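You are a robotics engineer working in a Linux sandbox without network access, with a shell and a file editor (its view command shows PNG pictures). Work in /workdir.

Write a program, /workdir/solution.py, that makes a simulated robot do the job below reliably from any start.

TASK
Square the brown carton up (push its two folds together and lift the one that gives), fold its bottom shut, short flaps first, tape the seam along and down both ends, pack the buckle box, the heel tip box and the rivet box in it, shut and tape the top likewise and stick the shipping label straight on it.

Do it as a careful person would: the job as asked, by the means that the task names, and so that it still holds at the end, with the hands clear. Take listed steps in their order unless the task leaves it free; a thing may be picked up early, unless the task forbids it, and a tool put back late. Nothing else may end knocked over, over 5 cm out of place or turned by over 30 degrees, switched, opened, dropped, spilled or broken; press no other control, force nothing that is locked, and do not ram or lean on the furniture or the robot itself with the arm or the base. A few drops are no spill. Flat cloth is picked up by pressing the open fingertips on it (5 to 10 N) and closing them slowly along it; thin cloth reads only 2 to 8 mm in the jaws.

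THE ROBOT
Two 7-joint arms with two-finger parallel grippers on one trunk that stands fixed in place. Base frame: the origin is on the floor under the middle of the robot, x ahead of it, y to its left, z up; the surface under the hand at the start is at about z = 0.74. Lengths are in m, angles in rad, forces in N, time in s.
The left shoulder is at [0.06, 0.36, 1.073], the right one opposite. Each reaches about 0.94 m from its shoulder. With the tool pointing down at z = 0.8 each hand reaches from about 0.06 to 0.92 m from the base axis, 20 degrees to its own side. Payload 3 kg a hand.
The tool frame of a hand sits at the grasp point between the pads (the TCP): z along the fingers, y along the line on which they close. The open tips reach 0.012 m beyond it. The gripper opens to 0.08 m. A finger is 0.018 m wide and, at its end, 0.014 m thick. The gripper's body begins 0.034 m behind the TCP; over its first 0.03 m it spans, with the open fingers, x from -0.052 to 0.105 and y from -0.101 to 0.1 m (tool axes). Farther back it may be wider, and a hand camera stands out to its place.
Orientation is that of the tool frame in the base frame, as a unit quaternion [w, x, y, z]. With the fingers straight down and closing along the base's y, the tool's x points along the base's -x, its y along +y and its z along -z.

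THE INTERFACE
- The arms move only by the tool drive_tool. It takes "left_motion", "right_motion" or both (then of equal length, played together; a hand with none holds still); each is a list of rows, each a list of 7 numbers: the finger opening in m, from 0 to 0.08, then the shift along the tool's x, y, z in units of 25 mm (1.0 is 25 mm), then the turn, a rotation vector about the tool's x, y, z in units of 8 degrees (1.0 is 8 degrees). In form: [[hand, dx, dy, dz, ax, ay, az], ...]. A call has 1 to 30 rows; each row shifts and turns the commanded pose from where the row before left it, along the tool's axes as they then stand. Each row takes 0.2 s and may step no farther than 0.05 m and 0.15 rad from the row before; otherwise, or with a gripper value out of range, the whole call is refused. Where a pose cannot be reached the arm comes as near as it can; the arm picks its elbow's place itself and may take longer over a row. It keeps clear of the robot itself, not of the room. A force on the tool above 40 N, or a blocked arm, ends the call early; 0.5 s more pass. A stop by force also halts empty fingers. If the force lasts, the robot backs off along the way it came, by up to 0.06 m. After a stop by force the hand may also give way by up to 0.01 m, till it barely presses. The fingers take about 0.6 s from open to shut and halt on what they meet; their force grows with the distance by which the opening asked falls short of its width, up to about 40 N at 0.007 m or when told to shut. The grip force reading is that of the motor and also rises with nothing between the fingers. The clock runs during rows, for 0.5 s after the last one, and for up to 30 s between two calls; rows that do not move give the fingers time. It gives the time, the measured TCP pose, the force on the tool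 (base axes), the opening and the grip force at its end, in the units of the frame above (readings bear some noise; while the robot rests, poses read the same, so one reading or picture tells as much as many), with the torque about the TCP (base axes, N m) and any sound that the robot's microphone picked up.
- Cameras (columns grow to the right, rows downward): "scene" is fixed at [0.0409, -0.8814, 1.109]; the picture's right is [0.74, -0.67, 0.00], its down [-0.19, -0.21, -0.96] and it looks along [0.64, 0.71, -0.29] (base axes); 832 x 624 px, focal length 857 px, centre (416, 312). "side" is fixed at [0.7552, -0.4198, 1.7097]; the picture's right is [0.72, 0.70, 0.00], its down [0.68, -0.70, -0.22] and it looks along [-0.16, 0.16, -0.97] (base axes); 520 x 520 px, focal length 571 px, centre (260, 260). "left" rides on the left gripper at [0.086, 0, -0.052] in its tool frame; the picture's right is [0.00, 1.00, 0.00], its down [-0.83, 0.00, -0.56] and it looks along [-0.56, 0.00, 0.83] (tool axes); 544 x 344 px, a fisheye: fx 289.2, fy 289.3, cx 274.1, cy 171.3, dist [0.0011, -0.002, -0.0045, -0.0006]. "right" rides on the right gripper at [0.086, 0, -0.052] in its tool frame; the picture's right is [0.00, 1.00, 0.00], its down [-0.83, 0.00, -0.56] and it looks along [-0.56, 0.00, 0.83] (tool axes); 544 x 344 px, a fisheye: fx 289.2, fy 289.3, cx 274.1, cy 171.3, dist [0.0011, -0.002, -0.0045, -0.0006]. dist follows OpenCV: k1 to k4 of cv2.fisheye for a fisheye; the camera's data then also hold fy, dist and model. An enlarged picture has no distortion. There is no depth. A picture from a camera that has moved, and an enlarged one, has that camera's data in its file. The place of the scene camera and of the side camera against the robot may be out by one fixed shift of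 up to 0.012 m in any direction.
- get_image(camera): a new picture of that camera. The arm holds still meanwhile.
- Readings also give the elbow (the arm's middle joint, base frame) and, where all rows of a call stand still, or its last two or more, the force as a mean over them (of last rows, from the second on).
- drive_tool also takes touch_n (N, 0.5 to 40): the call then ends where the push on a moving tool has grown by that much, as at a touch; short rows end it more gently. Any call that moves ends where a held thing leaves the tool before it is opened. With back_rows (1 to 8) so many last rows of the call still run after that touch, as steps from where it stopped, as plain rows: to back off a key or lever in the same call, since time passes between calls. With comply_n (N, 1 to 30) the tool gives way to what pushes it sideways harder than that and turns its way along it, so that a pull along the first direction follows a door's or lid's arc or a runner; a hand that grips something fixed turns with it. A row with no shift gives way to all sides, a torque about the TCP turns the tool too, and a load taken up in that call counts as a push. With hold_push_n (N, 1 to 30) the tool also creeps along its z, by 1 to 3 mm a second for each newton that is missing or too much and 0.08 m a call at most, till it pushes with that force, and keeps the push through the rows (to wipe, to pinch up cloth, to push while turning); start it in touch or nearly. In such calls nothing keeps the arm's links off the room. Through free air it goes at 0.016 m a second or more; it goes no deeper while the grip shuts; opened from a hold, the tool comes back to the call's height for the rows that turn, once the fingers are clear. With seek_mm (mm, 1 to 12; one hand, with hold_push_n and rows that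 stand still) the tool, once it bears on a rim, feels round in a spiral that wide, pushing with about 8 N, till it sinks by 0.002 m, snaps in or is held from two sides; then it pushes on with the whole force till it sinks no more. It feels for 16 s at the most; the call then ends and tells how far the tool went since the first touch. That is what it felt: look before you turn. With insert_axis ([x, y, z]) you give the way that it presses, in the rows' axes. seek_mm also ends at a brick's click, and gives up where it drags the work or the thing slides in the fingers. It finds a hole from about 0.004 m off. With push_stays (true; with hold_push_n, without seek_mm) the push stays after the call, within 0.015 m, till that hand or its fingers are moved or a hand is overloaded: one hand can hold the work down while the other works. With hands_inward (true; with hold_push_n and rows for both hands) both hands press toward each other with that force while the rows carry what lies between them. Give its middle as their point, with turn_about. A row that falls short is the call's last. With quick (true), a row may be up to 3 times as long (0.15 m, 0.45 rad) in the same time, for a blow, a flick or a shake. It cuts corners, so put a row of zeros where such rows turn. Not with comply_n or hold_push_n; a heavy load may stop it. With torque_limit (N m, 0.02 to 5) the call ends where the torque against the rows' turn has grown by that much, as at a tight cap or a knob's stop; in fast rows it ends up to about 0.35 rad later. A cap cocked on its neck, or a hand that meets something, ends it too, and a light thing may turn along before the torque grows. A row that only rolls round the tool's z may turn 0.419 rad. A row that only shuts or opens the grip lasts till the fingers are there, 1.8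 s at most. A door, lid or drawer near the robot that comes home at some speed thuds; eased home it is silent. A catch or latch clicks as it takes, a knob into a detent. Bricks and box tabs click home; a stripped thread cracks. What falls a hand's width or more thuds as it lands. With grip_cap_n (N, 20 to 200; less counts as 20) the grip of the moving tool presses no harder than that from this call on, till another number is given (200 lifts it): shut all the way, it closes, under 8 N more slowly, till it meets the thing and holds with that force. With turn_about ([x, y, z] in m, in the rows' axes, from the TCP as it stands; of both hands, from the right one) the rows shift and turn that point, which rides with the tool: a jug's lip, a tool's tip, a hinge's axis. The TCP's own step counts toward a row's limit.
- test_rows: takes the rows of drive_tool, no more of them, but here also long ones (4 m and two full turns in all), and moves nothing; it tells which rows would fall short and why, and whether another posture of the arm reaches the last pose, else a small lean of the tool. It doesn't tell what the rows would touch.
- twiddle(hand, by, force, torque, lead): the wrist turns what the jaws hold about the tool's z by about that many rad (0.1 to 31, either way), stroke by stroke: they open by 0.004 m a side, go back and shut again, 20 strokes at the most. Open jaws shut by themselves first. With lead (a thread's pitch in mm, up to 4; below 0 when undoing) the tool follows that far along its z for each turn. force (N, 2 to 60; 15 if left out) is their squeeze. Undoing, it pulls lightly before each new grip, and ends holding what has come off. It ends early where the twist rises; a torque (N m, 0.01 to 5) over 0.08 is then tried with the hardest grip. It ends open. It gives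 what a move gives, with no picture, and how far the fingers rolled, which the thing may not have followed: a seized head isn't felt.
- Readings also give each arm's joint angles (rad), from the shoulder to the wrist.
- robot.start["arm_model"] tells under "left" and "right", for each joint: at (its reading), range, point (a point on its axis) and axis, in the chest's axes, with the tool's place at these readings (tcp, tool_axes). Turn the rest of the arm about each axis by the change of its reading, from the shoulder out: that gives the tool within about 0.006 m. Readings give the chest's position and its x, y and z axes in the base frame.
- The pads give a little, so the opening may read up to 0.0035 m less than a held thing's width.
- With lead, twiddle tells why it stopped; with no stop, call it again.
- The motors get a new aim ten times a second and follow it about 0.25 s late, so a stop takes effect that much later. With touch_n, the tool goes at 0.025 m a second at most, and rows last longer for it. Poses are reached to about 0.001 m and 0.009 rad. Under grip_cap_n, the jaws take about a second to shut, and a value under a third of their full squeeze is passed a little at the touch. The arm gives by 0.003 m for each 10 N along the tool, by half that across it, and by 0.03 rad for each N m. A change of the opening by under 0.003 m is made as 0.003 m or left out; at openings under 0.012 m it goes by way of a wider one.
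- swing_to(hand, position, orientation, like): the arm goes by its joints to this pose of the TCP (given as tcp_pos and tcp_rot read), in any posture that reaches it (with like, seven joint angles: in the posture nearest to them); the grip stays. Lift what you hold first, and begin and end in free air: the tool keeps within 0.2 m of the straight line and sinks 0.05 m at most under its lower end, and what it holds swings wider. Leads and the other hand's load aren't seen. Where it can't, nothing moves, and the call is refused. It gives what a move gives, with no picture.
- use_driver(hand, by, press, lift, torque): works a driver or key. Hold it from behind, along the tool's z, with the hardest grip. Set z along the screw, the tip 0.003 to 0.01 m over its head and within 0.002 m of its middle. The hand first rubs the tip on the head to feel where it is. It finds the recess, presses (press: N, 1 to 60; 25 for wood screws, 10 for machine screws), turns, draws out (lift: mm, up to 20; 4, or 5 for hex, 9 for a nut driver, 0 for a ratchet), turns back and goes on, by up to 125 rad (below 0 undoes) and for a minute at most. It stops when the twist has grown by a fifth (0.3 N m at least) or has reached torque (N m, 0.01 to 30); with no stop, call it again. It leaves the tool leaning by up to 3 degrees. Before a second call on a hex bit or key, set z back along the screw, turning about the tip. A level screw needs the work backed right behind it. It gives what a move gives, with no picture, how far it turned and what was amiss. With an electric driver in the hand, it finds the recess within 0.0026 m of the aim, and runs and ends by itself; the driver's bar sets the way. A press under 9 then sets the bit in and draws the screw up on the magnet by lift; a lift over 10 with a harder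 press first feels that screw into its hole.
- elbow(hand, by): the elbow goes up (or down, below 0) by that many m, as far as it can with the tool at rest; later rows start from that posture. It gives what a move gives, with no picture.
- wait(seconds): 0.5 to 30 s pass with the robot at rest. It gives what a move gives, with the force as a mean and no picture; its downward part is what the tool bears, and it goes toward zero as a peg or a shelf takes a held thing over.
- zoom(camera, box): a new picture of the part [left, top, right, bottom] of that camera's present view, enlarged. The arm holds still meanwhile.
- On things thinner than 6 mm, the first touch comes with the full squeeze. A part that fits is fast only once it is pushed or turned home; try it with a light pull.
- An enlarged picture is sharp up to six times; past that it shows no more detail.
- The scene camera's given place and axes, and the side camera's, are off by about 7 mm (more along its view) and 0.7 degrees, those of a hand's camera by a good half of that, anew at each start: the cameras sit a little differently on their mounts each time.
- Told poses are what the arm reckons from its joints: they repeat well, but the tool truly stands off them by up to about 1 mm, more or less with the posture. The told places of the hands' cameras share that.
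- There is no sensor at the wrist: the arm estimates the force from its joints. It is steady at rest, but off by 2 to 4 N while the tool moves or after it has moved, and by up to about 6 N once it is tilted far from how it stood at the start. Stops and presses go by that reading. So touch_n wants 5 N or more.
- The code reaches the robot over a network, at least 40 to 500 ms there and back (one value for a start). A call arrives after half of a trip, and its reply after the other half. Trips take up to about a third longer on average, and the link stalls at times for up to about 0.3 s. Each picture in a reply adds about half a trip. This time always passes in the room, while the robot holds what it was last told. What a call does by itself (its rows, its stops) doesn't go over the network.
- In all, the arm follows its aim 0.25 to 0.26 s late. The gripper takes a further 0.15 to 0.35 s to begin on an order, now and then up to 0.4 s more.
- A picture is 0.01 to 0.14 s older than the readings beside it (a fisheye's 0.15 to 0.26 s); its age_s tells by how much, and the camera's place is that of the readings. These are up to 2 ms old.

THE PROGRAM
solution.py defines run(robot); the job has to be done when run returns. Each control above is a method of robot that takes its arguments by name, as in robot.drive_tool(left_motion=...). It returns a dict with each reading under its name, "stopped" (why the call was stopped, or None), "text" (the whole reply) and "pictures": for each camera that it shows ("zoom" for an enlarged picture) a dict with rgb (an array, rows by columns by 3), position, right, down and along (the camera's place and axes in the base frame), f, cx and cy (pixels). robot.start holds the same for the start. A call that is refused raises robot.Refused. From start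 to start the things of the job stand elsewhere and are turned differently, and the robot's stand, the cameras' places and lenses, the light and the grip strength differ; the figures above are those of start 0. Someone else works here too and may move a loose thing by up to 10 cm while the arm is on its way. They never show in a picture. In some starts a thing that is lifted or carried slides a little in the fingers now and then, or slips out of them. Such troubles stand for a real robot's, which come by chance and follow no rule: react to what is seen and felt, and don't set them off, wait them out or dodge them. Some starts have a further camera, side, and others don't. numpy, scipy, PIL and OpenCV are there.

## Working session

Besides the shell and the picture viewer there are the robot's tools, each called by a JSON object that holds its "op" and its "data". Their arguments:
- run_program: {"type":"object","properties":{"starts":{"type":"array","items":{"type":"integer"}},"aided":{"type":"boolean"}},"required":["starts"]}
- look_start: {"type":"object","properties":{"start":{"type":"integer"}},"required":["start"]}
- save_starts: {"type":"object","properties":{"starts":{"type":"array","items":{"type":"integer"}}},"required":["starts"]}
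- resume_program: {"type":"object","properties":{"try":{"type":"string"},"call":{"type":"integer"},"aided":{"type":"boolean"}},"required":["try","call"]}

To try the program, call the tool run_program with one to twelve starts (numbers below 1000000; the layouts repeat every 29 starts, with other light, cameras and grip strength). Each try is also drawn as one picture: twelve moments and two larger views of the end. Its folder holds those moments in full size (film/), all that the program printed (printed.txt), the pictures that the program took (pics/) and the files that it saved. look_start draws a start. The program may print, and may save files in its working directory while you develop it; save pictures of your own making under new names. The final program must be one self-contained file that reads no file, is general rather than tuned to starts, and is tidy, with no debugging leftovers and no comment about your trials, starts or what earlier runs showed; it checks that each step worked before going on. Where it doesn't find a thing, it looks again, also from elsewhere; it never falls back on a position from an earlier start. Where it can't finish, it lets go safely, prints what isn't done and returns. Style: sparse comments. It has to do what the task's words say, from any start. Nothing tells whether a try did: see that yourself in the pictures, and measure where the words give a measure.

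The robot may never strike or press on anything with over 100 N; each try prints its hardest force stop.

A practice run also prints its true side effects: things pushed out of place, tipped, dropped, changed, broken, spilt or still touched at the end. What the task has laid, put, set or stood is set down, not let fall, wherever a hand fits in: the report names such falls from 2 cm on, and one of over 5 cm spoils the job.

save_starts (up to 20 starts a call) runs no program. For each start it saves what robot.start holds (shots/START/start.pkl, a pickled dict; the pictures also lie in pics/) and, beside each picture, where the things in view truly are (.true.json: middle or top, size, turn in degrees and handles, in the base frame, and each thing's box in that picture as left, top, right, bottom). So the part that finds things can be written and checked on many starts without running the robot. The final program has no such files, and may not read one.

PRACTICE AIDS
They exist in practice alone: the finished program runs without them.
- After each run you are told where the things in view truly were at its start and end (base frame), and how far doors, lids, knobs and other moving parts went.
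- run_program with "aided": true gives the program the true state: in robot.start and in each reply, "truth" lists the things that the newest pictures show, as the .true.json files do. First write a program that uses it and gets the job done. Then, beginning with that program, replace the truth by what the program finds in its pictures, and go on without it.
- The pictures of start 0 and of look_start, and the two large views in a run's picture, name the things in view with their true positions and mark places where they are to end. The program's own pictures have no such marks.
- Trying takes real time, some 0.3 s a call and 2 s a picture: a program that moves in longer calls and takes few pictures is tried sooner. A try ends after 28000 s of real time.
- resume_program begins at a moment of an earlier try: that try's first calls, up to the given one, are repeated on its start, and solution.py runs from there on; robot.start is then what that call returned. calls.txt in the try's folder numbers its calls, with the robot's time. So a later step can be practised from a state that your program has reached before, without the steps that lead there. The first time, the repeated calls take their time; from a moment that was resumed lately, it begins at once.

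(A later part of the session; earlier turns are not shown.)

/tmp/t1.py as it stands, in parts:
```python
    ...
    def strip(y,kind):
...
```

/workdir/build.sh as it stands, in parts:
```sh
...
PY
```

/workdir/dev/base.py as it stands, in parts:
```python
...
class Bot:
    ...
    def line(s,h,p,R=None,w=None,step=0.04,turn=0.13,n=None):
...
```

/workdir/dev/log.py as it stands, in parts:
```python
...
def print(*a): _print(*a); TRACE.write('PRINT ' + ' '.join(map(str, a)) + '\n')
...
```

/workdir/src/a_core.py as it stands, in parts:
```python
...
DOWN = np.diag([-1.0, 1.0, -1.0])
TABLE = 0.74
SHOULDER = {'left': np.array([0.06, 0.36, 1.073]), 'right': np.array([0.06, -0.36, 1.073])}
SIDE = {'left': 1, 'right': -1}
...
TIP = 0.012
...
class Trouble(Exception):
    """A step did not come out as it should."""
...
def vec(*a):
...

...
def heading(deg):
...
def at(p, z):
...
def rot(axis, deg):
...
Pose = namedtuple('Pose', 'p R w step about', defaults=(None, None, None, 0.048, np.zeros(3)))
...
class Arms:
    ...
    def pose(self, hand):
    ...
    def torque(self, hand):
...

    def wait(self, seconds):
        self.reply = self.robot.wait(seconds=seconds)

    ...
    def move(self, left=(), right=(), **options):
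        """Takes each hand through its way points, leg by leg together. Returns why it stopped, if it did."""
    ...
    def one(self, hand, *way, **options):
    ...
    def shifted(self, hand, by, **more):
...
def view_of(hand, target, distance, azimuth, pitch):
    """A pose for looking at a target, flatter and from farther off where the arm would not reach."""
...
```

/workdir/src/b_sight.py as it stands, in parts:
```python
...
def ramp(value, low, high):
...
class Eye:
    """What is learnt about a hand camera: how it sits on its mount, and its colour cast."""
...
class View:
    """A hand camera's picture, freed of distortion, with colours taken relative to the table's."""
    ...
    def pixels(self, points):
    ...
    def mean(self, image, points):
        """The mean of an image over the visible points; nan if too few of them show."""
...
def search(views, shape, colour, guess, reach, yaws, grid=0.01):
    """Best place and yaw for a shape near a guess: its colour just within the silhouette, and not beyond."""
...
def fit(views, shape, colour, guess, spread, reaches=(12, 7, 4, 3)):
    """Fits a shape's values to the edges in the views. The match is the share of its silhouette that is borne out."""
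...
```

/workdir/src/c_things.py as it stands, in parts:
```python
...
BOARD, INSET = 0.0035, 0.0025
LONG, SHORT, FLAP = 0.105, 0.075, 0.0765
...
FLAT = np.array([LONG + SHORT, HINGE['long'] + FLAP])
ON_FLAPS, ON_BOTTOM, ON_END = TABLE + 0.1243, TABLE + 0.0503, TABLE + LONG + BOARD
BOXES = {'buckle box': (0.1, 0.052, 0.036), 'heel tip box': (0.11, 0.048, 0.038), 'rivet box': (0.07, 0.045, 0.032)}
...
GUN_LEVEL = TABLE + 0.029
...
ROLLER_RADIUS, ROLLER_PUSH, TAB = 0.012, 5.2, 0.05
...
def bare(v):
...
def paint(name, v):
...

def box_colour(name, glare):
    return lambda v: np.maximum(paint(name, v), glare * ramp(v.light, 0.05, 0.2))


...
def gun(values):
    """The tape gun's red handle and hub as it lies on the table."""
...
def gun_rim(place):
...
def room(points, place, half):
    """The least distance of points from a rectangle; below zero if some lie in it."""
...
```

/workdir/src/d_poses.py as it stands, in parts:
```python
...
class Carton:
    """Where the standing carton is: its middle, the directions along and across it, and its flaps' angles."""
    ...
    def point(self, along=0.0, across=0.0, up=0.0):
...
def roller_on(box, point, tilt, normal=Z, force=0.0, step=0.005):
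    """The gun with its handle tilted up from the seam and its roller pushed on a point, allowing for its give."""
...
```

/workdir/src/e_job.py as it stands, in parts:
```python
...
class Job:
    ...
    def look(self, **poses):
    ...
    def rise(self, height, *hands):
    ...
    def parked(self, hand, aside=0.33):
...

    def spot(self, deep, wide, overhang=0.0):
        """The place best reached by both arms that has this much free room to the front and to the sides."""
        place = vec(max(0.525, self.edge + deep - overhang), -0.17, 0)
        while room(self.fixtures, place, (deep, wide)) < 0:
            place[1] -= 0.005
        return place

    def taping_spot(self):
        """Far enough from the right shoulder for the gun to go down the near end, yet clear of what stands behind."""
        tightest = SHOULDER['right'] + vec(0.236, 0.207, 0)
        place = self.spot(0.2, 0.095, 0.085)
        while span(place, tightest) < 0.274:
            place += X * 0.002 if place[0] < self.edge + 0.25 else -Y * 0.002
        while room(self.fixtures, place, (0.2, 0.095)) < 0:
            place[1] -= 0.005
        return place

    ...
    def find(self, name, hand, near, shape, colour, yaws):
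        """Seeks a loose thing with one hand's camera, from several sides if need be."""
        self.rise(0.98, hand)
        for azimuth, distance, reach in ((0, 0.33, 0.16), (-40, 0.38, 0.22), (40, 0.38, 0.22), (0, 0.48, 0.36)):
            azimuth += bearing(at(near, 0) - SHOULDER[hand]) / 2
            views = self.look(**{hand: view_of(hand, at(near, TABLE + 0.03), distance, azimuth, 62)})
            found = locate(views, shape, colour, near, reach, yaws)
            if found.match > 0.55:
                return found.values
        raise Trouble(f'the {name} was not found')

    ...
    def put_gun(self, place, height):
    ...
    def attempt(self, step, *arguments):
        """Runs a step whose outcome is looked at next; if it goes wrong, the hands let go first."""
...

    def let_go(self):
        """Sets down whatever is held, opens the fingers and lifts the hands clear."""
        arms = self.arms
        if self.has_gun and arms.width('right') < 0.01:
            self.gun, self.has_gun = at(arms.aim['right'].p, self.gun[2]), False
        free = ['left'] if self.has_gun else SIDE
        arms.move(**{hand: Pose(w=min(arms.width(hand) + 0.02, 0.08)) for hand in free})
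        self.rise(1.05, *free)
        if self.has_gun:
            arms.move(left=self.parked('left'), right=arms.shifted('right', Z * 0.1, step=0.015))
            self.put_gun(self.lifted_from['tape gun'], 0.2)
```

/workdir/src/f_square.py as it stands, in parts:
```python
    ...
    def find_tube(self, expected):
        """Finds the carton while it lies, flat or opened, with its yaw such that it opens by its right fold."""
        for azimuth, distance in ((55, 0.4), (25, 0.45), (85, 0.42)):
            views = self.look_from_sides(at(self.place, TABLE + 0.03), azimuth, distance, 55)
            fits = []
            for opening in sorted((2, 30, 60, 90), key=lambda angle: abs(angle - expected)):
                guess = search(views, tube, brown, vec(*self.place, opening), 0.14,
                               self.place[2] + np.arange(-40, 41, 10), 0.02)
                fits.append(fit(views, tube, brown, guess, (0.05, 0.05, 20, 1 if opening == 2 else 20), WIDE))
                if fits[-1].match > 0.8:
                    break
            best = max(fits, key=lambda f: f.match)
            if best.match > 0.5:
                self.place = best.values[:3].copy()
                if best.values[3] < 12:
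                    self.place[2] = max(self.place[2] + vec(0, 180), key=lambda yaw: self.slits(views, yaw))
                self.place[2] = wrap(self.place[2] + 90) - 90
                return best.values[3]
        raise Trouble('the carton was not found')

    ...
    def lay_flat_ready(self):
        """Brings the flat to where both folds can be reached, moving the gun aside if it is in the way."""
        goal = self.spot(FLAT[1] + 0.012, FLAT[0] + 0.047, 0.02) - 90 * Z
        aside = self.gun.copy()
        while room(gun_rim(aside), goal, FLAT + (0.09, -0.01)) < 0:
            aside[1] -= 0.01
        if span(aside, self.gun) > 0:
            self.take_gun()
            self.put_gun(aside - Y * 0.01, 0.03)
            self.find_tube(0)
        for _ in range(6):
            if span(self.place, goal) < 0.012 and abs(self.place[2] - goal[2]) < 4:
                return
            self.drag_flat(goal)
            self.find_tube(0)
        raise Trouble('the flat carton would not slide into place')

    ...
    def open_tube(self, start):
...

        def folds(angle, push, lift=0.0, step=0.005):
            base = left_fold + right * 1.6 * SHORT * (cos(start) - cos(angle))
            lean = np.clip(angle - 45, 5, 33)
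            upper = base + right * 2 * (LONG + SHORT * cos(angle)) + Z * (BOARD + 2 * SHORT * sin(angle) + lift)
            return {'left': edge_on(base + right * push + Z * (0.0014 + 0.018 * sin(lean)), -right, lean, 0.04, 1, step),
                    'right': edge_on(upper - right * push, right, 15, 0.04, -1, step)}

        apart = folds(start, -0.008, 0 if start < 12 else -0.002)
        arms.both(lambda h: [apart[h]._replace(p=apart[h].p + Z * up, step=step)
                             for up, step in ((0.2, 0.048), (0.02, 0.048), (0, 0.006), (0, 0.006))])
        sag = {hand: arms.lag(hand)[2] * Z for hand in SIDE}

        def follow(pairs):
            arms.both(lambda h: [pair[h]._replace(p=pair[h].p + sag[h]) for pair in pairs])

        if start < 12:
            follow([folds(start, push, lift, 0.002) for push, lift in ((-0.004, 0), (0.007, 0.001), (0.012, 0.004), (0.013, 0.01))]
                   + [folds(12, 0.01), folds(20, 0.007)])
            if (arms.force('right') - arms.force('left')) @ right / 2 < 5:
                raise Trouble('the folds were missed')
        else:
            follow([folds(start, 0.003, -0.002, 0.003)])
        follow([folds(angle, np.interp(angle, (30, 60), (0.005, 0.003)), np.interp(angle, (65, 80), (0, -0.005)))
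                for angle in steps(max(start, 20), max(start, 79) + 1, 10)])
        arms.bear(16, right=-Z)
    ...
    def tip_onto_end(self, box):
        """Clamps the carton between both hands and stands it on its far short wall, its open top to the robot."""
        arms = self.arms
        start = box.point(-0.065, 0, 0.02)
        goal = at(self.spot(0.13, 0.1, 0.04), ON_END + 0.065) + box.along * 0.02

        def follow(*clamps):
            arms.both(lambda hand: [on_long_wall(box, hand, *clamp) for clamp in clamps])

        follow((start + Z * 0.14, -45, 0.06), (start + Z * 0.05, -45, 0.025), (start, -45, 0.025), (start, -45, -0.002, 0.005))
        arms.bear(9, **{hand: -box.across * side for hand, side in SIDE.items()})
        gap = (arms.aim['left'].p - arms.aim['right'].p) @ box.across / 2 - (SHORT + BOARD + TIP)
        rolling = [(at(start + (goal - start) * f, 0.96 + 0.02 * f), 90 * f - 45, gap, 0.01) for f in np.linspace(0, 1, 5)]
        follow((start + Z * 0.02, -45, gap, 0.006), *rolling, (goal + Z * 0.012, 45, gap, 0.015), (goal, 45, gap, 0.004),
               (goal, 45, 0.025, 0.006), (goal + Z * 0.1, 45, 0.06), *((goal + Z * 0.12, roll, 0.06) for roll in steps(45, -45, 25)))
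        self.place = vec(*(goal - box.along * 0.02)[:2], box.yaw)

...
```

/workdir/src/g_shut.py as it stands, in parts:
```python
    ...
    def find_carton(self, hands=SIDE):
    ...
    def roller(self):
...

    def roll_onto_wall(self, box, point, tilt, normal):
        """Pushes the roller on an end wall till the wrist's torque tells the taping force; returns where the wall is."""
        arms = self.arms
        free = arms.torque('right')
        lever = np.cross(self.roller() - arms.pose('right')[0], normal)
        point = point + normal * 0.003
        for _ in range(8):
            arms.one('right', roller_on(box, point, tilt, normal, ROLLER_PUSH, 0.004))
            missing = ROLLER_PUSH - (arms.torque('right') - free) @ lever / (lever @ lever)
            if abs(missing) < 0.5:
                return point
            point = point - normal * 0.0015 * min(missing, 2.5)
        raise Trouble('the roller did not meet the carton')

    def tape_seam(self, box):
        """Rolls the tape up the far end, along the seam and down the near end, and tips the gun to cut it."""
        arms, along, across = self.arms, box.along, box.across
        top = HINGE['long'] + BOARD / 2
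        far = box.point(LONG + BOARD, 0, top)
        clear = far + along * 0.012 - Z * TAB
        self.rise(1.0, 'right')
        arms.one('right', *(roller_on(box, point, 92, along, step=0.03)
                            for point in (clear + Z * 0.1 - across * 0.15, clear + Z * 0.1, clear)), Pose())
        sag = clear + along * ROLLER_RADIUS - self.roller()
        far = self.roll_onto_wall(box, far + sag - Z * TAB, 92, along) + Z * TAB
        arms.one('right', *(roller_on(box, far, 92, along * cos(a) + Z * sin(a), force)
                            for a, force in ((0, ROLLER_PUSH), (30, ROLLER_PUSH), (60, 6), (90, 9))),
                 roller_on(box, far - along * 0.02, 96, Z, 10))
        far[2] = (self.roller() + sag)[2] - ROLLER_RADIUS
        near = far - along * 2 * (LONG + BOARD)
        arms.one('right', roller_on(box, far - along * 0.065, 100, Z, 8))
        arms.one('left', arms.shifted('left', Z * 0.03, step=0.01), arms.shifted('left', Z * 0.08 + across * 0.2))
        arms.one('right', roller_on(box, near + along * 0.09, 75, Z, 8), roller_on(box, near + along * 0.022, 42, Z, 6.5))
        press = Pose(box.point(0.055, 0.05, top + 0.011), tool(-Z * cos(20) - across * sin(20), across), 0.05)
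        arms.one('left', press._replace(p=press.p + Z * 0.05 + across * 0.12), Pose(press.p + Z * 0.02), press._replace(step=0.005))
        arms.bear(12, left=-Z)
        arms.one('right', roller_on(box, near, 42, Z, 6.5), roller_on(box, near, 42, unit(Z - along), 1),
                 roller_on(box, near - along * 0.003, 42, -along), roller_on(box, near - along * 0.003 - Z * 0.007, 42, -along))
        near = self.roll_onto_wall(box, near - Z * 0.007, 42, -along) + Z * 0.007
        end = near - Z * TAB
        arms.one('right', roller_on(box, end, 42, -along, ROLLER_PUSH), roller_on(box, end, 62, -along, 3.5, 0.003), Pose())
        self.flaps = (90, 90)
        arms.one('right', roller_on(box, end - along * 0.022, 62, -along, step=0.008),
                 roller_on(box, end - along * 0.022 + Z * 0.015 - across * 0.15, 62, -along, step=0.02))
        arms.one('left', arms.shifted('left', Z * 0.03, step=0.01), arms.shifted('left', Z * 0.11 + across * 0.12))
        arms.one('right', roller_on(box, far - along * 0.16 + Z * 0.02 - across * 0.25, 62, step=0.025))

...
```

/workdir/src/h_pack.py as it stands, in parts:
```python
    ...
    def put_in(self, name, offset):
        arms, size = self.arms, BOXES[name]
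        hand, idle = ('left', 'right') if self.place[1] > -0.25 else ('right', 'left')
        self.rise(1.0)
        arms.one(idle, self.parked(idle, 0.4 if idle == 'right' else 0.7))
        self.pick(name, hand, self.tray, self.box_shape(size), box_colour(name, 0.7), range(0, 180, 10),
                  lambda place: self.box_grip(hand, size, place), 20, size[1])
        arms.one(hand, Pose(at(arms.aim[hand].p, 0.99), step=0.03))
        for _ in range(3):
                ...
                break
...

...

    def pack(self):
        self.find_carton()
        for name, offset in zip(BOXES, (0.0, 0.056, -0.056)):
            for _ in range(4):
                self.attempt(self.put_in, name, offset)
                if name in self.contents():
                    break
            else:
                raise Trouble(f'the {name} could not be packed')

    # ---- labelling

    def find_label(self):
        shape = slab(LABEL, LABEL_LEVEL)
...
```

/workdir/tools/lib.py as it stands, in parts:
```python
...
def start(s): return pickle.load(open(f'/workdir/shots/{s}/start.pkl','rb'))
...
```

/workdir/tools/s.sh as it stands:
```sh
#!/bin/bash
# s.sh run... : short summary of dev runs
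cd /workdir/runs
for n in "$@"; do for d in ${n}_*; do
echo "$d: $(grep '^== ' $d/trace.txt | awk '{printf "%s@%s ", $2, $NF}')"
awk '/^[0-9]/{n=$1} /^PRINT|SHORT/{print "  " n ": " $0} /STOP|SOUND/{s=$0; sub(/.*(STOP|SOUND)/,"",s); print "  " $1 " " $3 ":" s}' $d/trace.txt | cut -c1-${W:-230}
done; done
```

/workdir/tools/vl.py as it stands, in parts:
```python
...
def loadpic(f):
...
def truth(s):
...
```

```bash
cd /workdir && python3 - <<'E'
import re
def sub(f,a,b,n=1):
    s=open(f).read(); assert s.count(a)>=1,(f,a); open(f,'w').write(s.replace(a,b) if n==0 else s.replace(a,b,n))
# sounds
sub('src/a_core.py','''    def wait(self, seconds):
''','''    def heard(self, sound):
        return any(line.startswith('heard') and sound in line for line in self.reply['text'].splitlines())

    def wait(self, seconds):
''')
# spot
sub('src/e_job.py','''    def spot(self, deep, wide, overhang=0.0):
        """The place best reached by both arms that has this much free room to the front and to the sides."""
        place = vec(max(0.525, self.edge + deep - overhang), -0.17, 0)
''','''    def spot(self, deep, wide, overhang=0.0, least=0.525):
        """The place best reached by both arms that has this much free room to the front and to the sides."""
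        place = vec(max(0.525, least, self.edge + deep - overhang), -0.17, 0)
''')
sub('src/e_job.py','''    def taping_spot(self):
''','''    def level_reach(self):
        """How far ahead the carton must be for the level left hand to get behind it clear of the right shoulder."""
        return 0.405 + np.sqrt(max(0.205 ** 2 - (self.spot(0.13, 0.125)[1] - SHOULDER['right'][1]) ** 2, 0))

    def taping_spot(self):
''')
sub('src/f_square.py','goal = self.spot(FLAT[1] + 0.012, FLAT[0] + 0.047, 0.02) - 90 * Z','goal = self.spot(FLAT[1] + 0.012, FLAT[0] + 0.047, 0.02, self.level_reach() - 0.01) - 90 * Z')
sub('src/f_square.py','goal = at(self.spot(0.13, 0.1, 0.04), ON_END + 0.065)','goal = at(self.spot(0.13, 0.1, 0.04, self.level_reach()), ON_END + 0.065)')
E
cat tools/lay.py | head -30; python3 - <<'E'
exec(open('/workdir/tools/vl.py').read())
print(truth(0).keys())
print(truth(0)['tape gun'])
E
grep -h "calibrate survey\|fit survey" runs/057_start21/trace.txt | cut -c1-100; ls runs/045_start1 runs/046_start21 | head -30
```

```text
exec(open('/workdir/tools/lib.py').read())
ims=[]
def rect(im,c,size,yaw,col,f):
    R=Rz(yaw)[:2,:2]; P=np.array([[1,1],[1,-1],[-1,-1],[-1,1]])*np.array(size[:2])/2@R.T+np.array(c[:2])
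    cv2.polylines(im,[np.round(f(P)).astype(np.int32)],True,col,1)
for s in range(29):
    S=start(s); T=truth(s); c=S['pictures'].get('side') or S['pictures']['scene']
    res=0.004; x0,x1,y0,y1=0.25,1.1,-0.9,0.5
    im=ortho(S['pictures']['scene'],0.74,x0,x1,y0,y1,res).copy()
    if 'side' in S['pictures']:
        o=ortho(c,0.74,x0,x1,y0,y1,res); m=o.sum(2)>0; im[m]=o[m]
    f=lambda P: np.stack([(y1-P[...,1])/res,(x1-P[...,0])/res],-1)
    line=f'{s:2d} '
    for k,col in(('order board',(255,0,0)),('shipping label',(0,0,255)),('red tape gun',(255,0,255))):
        if k in T: t=T[k]; rect(im,t['centre'],t['size'],t['yaw'],col,f); line+=f"{k[:5]} {t['centre'][0]:.2f},{t['centre'][1]:.2f},{t['yaw']:.0f} | "
    t=T.get('brown carton',dict(centre=[0,0,0],yaw=0)); cc=A(*t['centre'])+Rz(t['yaw'])[:,0]*0.075; rect(im,cc,(0.36,0.246),t['yaw'],(0,255,0),f)
    line+=f"flat {cc[0]:.2f},{cc[1]:.2f},{t['yaw']:.0f}"
    cv2.putText(im,str(s),(3,14),0,0.5,(255,255,0),1); ims.append(im); s>24 and print(line)
while len(ims)%5: ims.append(ims[0]*0)
Image.fromarray(np.vstack([np.hstack(ims[i:i+5]) for i in range(0,len(ims),5)])).save('/workdir/v/m.png')
dict_keys(['brown carton', 'buckle box', 'brown carton inside', 'heel tip box', 'rivet box', 'shipping label', 'brown carton front bottom flap', 'brown carton left bottom flap', 'brown carton back bottom flap', 'brown carton right bottom flap', 'brown carton left wall', 'brown carton back wall', 'brown carton right wall', 'order board', 'brown carton left top flap', 'brown carton front top flap'])
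   calibrate survey (0.6541 -0.4076) (-71.4) m1.00 (-1.1 0.4 0.3 1.6 -0.2 2.4) (1.0 1.4 0.5 -2.6 -0.
   fit survey (0.5977 -0.0340) (82.0) m0.81
   fit survey (0.8165 -0.0607) (-15.3) m0.78
   fit survey (0.6470 -0.7329) (-6.2) m0.99
runs/045_start1:
calls.txt
film
film.png
my_000_survey.png
pics
printed.txt
solution.py

runs/046_start21:
calls.txt
film
film.png
log.pkl
my_000_survey.png
my_001_survey.png
my_002_cal.png
pics
printed.txt
solution.pyTraceback (most recent call last):
  File "<stdin>", line 3, in <module>
KeyError: 'tape gun'
```

```bash
cd /workdir && cat >> tools/vl.py <<'E'
def runviews(run, where=None):
    d=sorted(glob.glob('/workdir/runs/'+run+'*'))[0]
    L=pickle.load(open(d+'/log.pkl','rb')); P=[f for f in sorted(glob.glob(d+'/pics/*.png')) if '/000_' not in f]
    out=[]
    for e,f in zip(L,P):
        if where and not e['where'].startswith(where): continue
        eye=Eye(); eye.mount=e['mount']; eye.cast=e['cast']
        out.append((e,View(loadpic(f),eye,e['w'])))
    return out
E
python3 - <<'E'
exec(open('/workdir/tools/vl.py').read())
exec(open('/workdir/src/d_poses.py').read())
ims=[]
for run in ('057_start16','054_start7','056_start7'):
  try: V=runviews(run,'contents')[:3]
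  except Exception as ex: print(run,ex); continue
  for e,v in V:
    c=e['truth']['brown carton']; mid=np.array(c['centre'])+heading(c['yaw']-90)*0.0765
    box=Carton(vec(*mid[:2],90,90,0,0,0,0),ON_BOTTOM)
    floor=[box.point(u,w,-0.02) for u in np.linspace(-0.1,0.1,60) for w in np.linspace(-0.07,0.07,40)]
    print(run,e['n'],mid[:2],[round(float(v.mean(paint(n,v),floor)),3) for n in BOXES], v.mean((v.light>-0.05).astype(np.float32),floor))
    uv=v.pixels(np.array(floor)); a=uv.min(0).astype(int)-20; b=uv.max(0).astype(int)+20
    last=np.vstack([v.rgb[a[1]:b[1],a[0]:b[0]].clip(0,255),np.stack([paint(n,v) for n in BOXES][::-1],-1)[a[1]:b[1],a[0]:b[0]]*255])
  ims.append(cv2.resize(last.astype(np.uint8),(480,640)))
Image.fromarray(np.hstack(ims)).save('/workdir/v/m.png')
E
```

```text
057_start16 208 [ 0.5265 -0.169 ] [0.06, 0.0, 0.0] 0.07705404
057_start16 230 [ 0.5265 -0.169 ] [0.069, 0.035, 0.002] 0.173514
057_start16 252 [ 0.5265 -0.169 ] [0.071, 0.037, 0.012] 0.25172812
```

View /workdir/v/m.png

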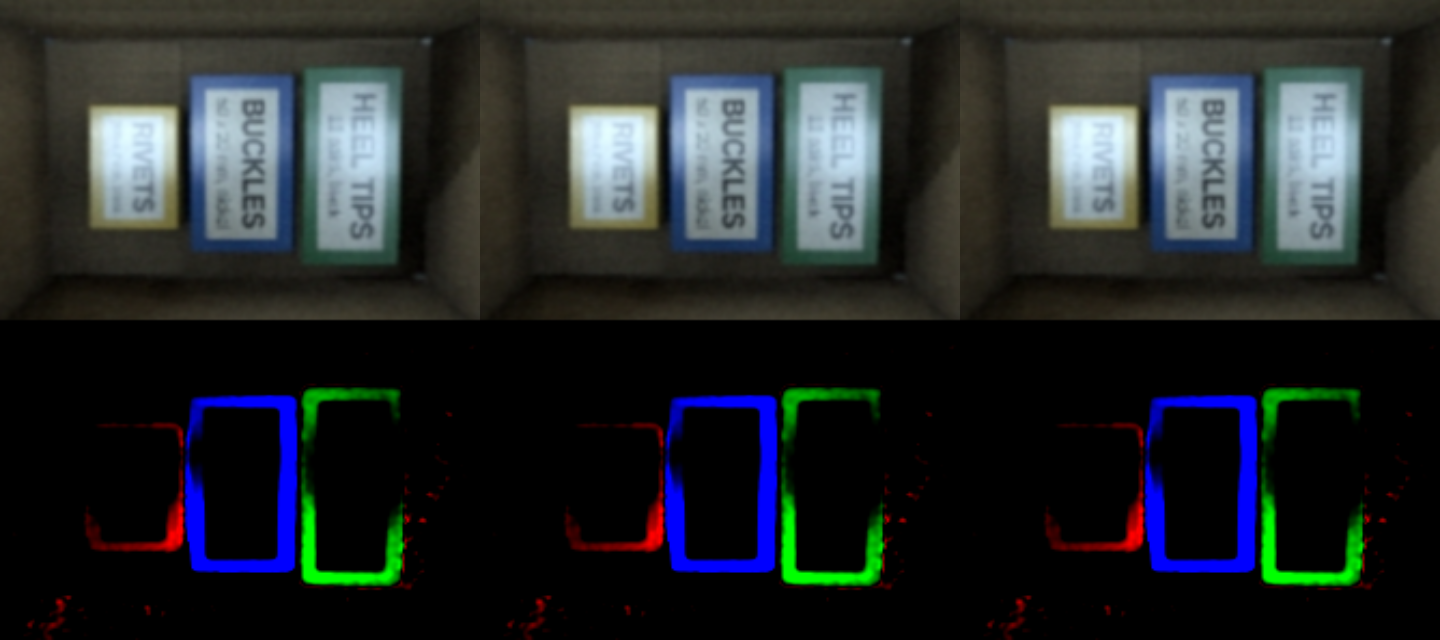

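```bash
cd /workdir && cat > tools/ed.py <<'E'
def sub(f,a,b):
    f='/workdir/src/'+f if not f.startswith('/') else f
    s=open(f).read(); assert s.count(a)==1,(f,s.count(a),a); open(f,'w').write(s.replace(a,b))
def method(f,name,new):
    """replace a whole method or function"""
    import re
    f='/workdir/src/'+f; s=open(f).read()
    m=re.search(r'^( *)def '+name+r'\(.*?(?=^\1(?:def |@|# ----)|^def |^class |^# ----|\Z)',s,re.S|re.M); assert m,name
    old=m.group(0); tail=old[len(old.rstrip('\n')):]
    open(f,'w').write(s[:m.start()]+(new.strip('\n')+tail if new.strip() else '')+s[m.end():])
E
python3 - <<'E'
exec(open('/workdir/tools/ed.py').read())
sub('c_things.py','''def box_colour(name, glare):
    return lambda v: np.maximum(paint(name, v), glare * ramp(v.light, 0.05, 0.2))
''','''def box_colour(name):
    return lambda v: np.maximum(paint(name, v), 0.7 * ramp(v.light, 0.05, 0.2))


def goods(v):
    return np.max([bare(v) * ramp(v.light, -0.6, -0.4)] + [paint(name, v) for name in BOXES], axis=0)
''')
sub('h_pack.py','box_colour(name, 0.7)','box_colour(name)')
method('h_pack.py','contents','''
    def filled(self):
        """The share of the carton's floor that is covered by boxes."""
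        box = self.find_carton()
        self.arms.one('left', self.parked('left'))
        view, = self.look(right=view_of('right', box.point(), 0.3, box.yaw - 90, 85))
        floor = [box.point(u, v, -0.01) for u in np.linspace(-0.1, 0.1, 60) for v in np.linspace(-0.07, 0.07, 40)]
        return view.mean(goods(view), floor)
''')
method('h_pack.py','pack','''
    def pack(self):
        share = self.filled()
        for name, offset in zip(BOXES, (0.0, 0.056, -0.056)):
            enough = share + 0.035
            for _ in range(4):
                self.attempt(self.put_in, name, offset)
                share = self.filled()
                if share > enough:
                    break
            else:
                raise Trouble(f'the {name} could not be packed')
''')
sub('/workdir/dev/log.py',"'contents'","'filled'")
method('g_shut.py','roll_onto_wall','''
    def roll_onto_wall(self, box, point, tilt, normal):
        """Feels for an end wall with the roller, by the wrist's torque or the jaws' give, and returns where it is."""
        arms = self.arms
        free, width = arms.torque('right'), arms.width('right')
        lever = np.cross(self.roller() - arms.pose('right')[0], normal)
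        for depth in np.arange(-0.001, 0.02, 0.002):
            arms.one('right', roller_on(box, point - normal * depth, tilt, normal, 2, 0.004), Pose(), Pose(), Pose())
            push = (arms.torque('right') - free) @ lever / (lever @ lever)
            if push > 2.5 or arms.width('right') > width + 0.0004:
                return point - normal * (depth - 0.0015 * (max(push, 2.5) - 2))
        raise Trouble('the roller did not meet the carton')

    def straighten_gun(self, box):
        """Hangs the gun nose down and pushes it against the carton's side, which undoes any droop in the jaws."""
        side = box.point(0.075, TABLE - GUN_LEVEL - SHORT - BOARD, 0.03)
        self.arms.one('right', Pose(at(self.arms.aim['right'].p, 0.96), step=0.02), *(
            roller_on(box, side - box.across * gap + Z * up, 92, box.along, step=step) for gap, up, step in
            ((0.11, 0.07, 0.03), (0.1, 0, 0.03), (0.01, 0, 0.015), (-0.003, 0, 0.004), (-0.003, 0, 0.004), (0.01, 0.07, 0.02))))

    def cut_tape(self, box, end):
        for tilt in (56, 59, 62, 65, 68):
            self.arms.one('right', roller_on(box, end, tilt, -box.along, 3.5, 0.003), Pose())
            if self.arms.heard('snap'):
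                break
        return tilt
''')
sub('g_shut.py','''        self.rise(1.0, 'right')
        arms.one('right', *(roller_on(box, point, 92, along, step=0.03)
                            for point in (clear + Z * 0.1 - across * 0.15, clear + Z * 0.1, clear)), Pose())
''','''        self.straighten_gun(box)
        arms.one('right', *(roller_on(box, point, 92, along, step=step) for point, step in (
            (clear + along * 0.004 + Z * 0.09, 0.03), (clear + along * 0.004, 0.03), (clear, 0.004))), Pose(), Pose(), Pose())
''')
sub('g_shut.py','''roller_on(box, near - along * 0.003 - Z * 0.007, 42, -along))
''','''roller_on(box, near - along * 0.003 - Z * 0.007, 42, -along),
                 Pose(), Pose(), Pose())
''')
sub('g_shut.py','''        arms.one('right', roller_on(box, end, 42, -along, ROLLER_PUSH), roller_on(box, end, 62, -along, 3.5, 0.003), Pose())
        self.flaps = (90, 90)
        arms.one('right', roller_on(box, end - along * 0.022, 62, -along, step=0.008),
                 roller_on(box, end - along * 0.022 + Z * 0.015 - across * 0.15, 62, -along, step=0.02))
''','''        arms.one('right', roller_on(box, near - Z * 0.007, 42, -along, ROLLER_PUSH), roller_on(box, end, 42, -along, ROLLER_PUSH))
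        self.flaps = (90, 90)
        tilt = self.cut_tape(box, end)
        arms.one('right', roller_on(box, end - along * 0.022, tilt, -along, step=0.008),
                 roller_on(box, end - along * 0.022 + Z * 0.015 - across * 0.15, tilt, -along, step=0.02))
''')
method('e_job.py','let_go','''
    def let_go(self):
        """Sets down whatever is held, opens the fingers and lifts the hands clear."""
        arms = self.arms
        if self.has_gun and arms.width('right') < 0.01:
            self.gun, self.has_gun = at(arms.aim['right'].p, self.gun[2]), False
        if self.has_gun:
            arms.one('right', arms.shifted('right', Z * 0.1, step=0.015))
        free = ['left'] if self.has_gun else SIDE
        arms.move(**{hand: Pose(w=min(arms.width(hand) + 0.02, 0.08)) for hand in free})
        self.rise(1.05, *free)
        if self.has_gun:
            arms.one('left', self.parked('left'))
            self.put_gun(self.lifted_from['tape gun'], 0.2)

''')
# find thresholds
sub('e_job.py','''            if found.match > 0.55:
                return found.values
        raise Trouble(f'the {name} was not found')''','''            if found.match > (0.8 if name in BOXES else 0.55):
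                return found.values
        raise Trouble(f'the {name} was not found')''')
sub('f_square.py','''((-0.004, 0), (0.007, 0.001), (0.012, 0.004), (0.013, 0.01))]''','''((-0.004, -0.0015), (0.009, -0.001), (0.012, 0.002), (0.013, 0.01))]''')
sub('f_square.py','''0 if start < 12 else -0.002)''','''-0.002)''')
E
tail -c 300 src/e_job.py; grep -n "def drag_flat" -A22 src/f_square.py | head -5
```

```text
   free = ['left'] if self.has_gun else SIDE
        arms.move(**{hand: Pose(w=min(arms.width(hand) + 0.02, 0.08)) for hand in free})
        self.rise(1.05, *free)
        if self.has_gun:
            arms.one('left', self.parked('left'))
            self.put_gun(self.lifted_from['tape gun'], 0.2)
31:    def drag_flat(self, goal):
32-        """Presses the right fingertips on the flat's middle and slides it to a place, clear of the other things."""
33-        start = self.place
34-        goal = vec(*goal[:2], start[2] + np.clip(goal[2] - start[2], -100, 100))
35-        things = np.vstack([self.fixtures, gun_rim(self.gun)])
```

```bash
cd /workdir && echo >> src/e_job.py && python3 - <<'E'
exec(open('/workdir/tools/ed.py').read())
sub('f_square.py','for azimuth, distance in ((55, 0.4), (25, 0.45), (85, 0.42)):','for azimuth, distance, turn in ((55, 0.4, 40), (25, 0.45, 90), (85, 0.42, 90)):')
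sub('f_square.py','self.place[2] + np.arange(-40, 41, 10), 0.02)\n                fits.append(fit(views, tube','self.place[2] + np.arange(-turn, turn + 1, 10), 0.02)\n                fits.append(fit(views, tube')
method('f_square.py','drag_flat','''
    def drag_flat(self, goal):
        """Slides the flat to a place under the right fingertips, clear of the other things. Circling eases its turn."""
        start = self.place
        turn = np.clip(goal[2] - start[2], -100, 100)
        goal = vec(*goal[:2], start[2] + turn)
        things = np.vstack([self.fixtures, gun_rim(self.gun)])
        line = np.arange(-0.04, 0.041, 0.005)
        nudges = sorted((vec(x, y, 0) for x in line for y in line), key=np.linalg.norm)
        height = TABLE + 0.008 + TIP
        first = rot(Z, -turn / 2) @ DOWN
        way = []
        for k, f in enumerate(np.linspace(0, 1, 13 + int(abs(turn) / 2))[1:]):
            sway = min(0.009, abs(turn) / 2000, (1 - f) * 0.1)
            place = start + (goal - start) * vec(min(1, 2 * f), min(1, 2 * f), f)
            place += max(nudges, key=lambda nudge: min(room(things, place + nudge, FLAT), 0.011 + sway))
            way.append(Pose(at(place, height) + heading(60 * k) * sway, rot(Z, turn * f) @ first, step=0.016))
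        self.arms.move(left=self.parked('left'), right=Pose(at(start, 0.95), first, 0.08))
        self.arms.one('right', Pose(at(start, height + 0.02)), Pose(at(start, height), step=0.006))
        self.arms.one('right', *way, Pose(way[-1].p + Z * 0.02, step=0.01))
        self.place = goal
''')
E
./build.sh; cat tools/s.sh | tail -4; sed -i 's#/STOP|SOUND/{s=$0; sub(/.\*(STOP|SOUND)/,"",s); print "  " $1 " " $3 ":" s}#/STOP|thud/{s=$0; sub(/.*(STOP|SOUND)/,"",s); printf " [%s %s:%s]", $1, $3, s} END{print ""}#' tools/s.sh; tools/s.sh 057 | head -12
```

```text
for n in "$@"; do for d in ${n}_*; do
echo "$d: $(grep '^== ' $d/trace.txt | awk '{printf "%s@%s ", $2, $NF}')"
awk '/^[0-9]/{n=$1} /^PRINT|SHORT/{print "  " n ": " $0} /STOP|SOUND/{s=$0; sub(/.*(STOP|SOUND)/,"",s); print "  " $1 " " $3 ":" s}' $d/trace.txt | cut -c1-${W:-230}
done; done
057_start13: 0@0 1@6 2@54 3@76 4@116 5@168 end@220 
  180:    SHORT left h: row 11 (row 11: the arm would meet the other arm; short by 0.003 m and 0.035 rad)[[-0.84, -0.777, 1.977, 1.984, -1.25, 0.892, 0.609]]
  180: PRINT Trying again: the left arm fell short
  186:    SHORT left h: row 11 (row 11: the arm would meet the other arm; short by 0.004 m and 0.035 rad)[[-1.183, -0.497, 2.435, 1.976, -1.517, 1.18, 0.651]]
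  186: PRINT Trying again: the left arm fell short
  192:    SHORT left h: row 11 (row 11: the arm would meet the other arm; short by 0.009 m and 0.087 rad)[[-1.164, -0.501, 2.414, 1.979, -1.506, 1.185, 0.6]]
  192: PRINT Trying again: the left arm fell short
  198:    SHORT left h: row 11 (row 11: the arm would meet the other arm; short by 0.006 m and 0.052 rad)[[-1.169, -0.494, 2.419, 1.983, -1.52, 1.175, 0.635]]
  198: PRINT Trying again: the left arm fell short
  204:    SHORT left h: row 11 (row 11: the arm would meet the other arm; short by 0.007 m and 0.07 rad)[[-1.175, -0.496, 2.424, 1.983, -1.52, 1.19, 0.621]]
  204: PRINT Trying again: the left arm fell short
  210:    SHORT left h: row 11 (row 11: the arm would meet the other arm; short by 0.006 m and 0.052 rad)[[-1.182, -0.49, 2.435, 1.984, -1.524, 1.185, 0.641]]
```

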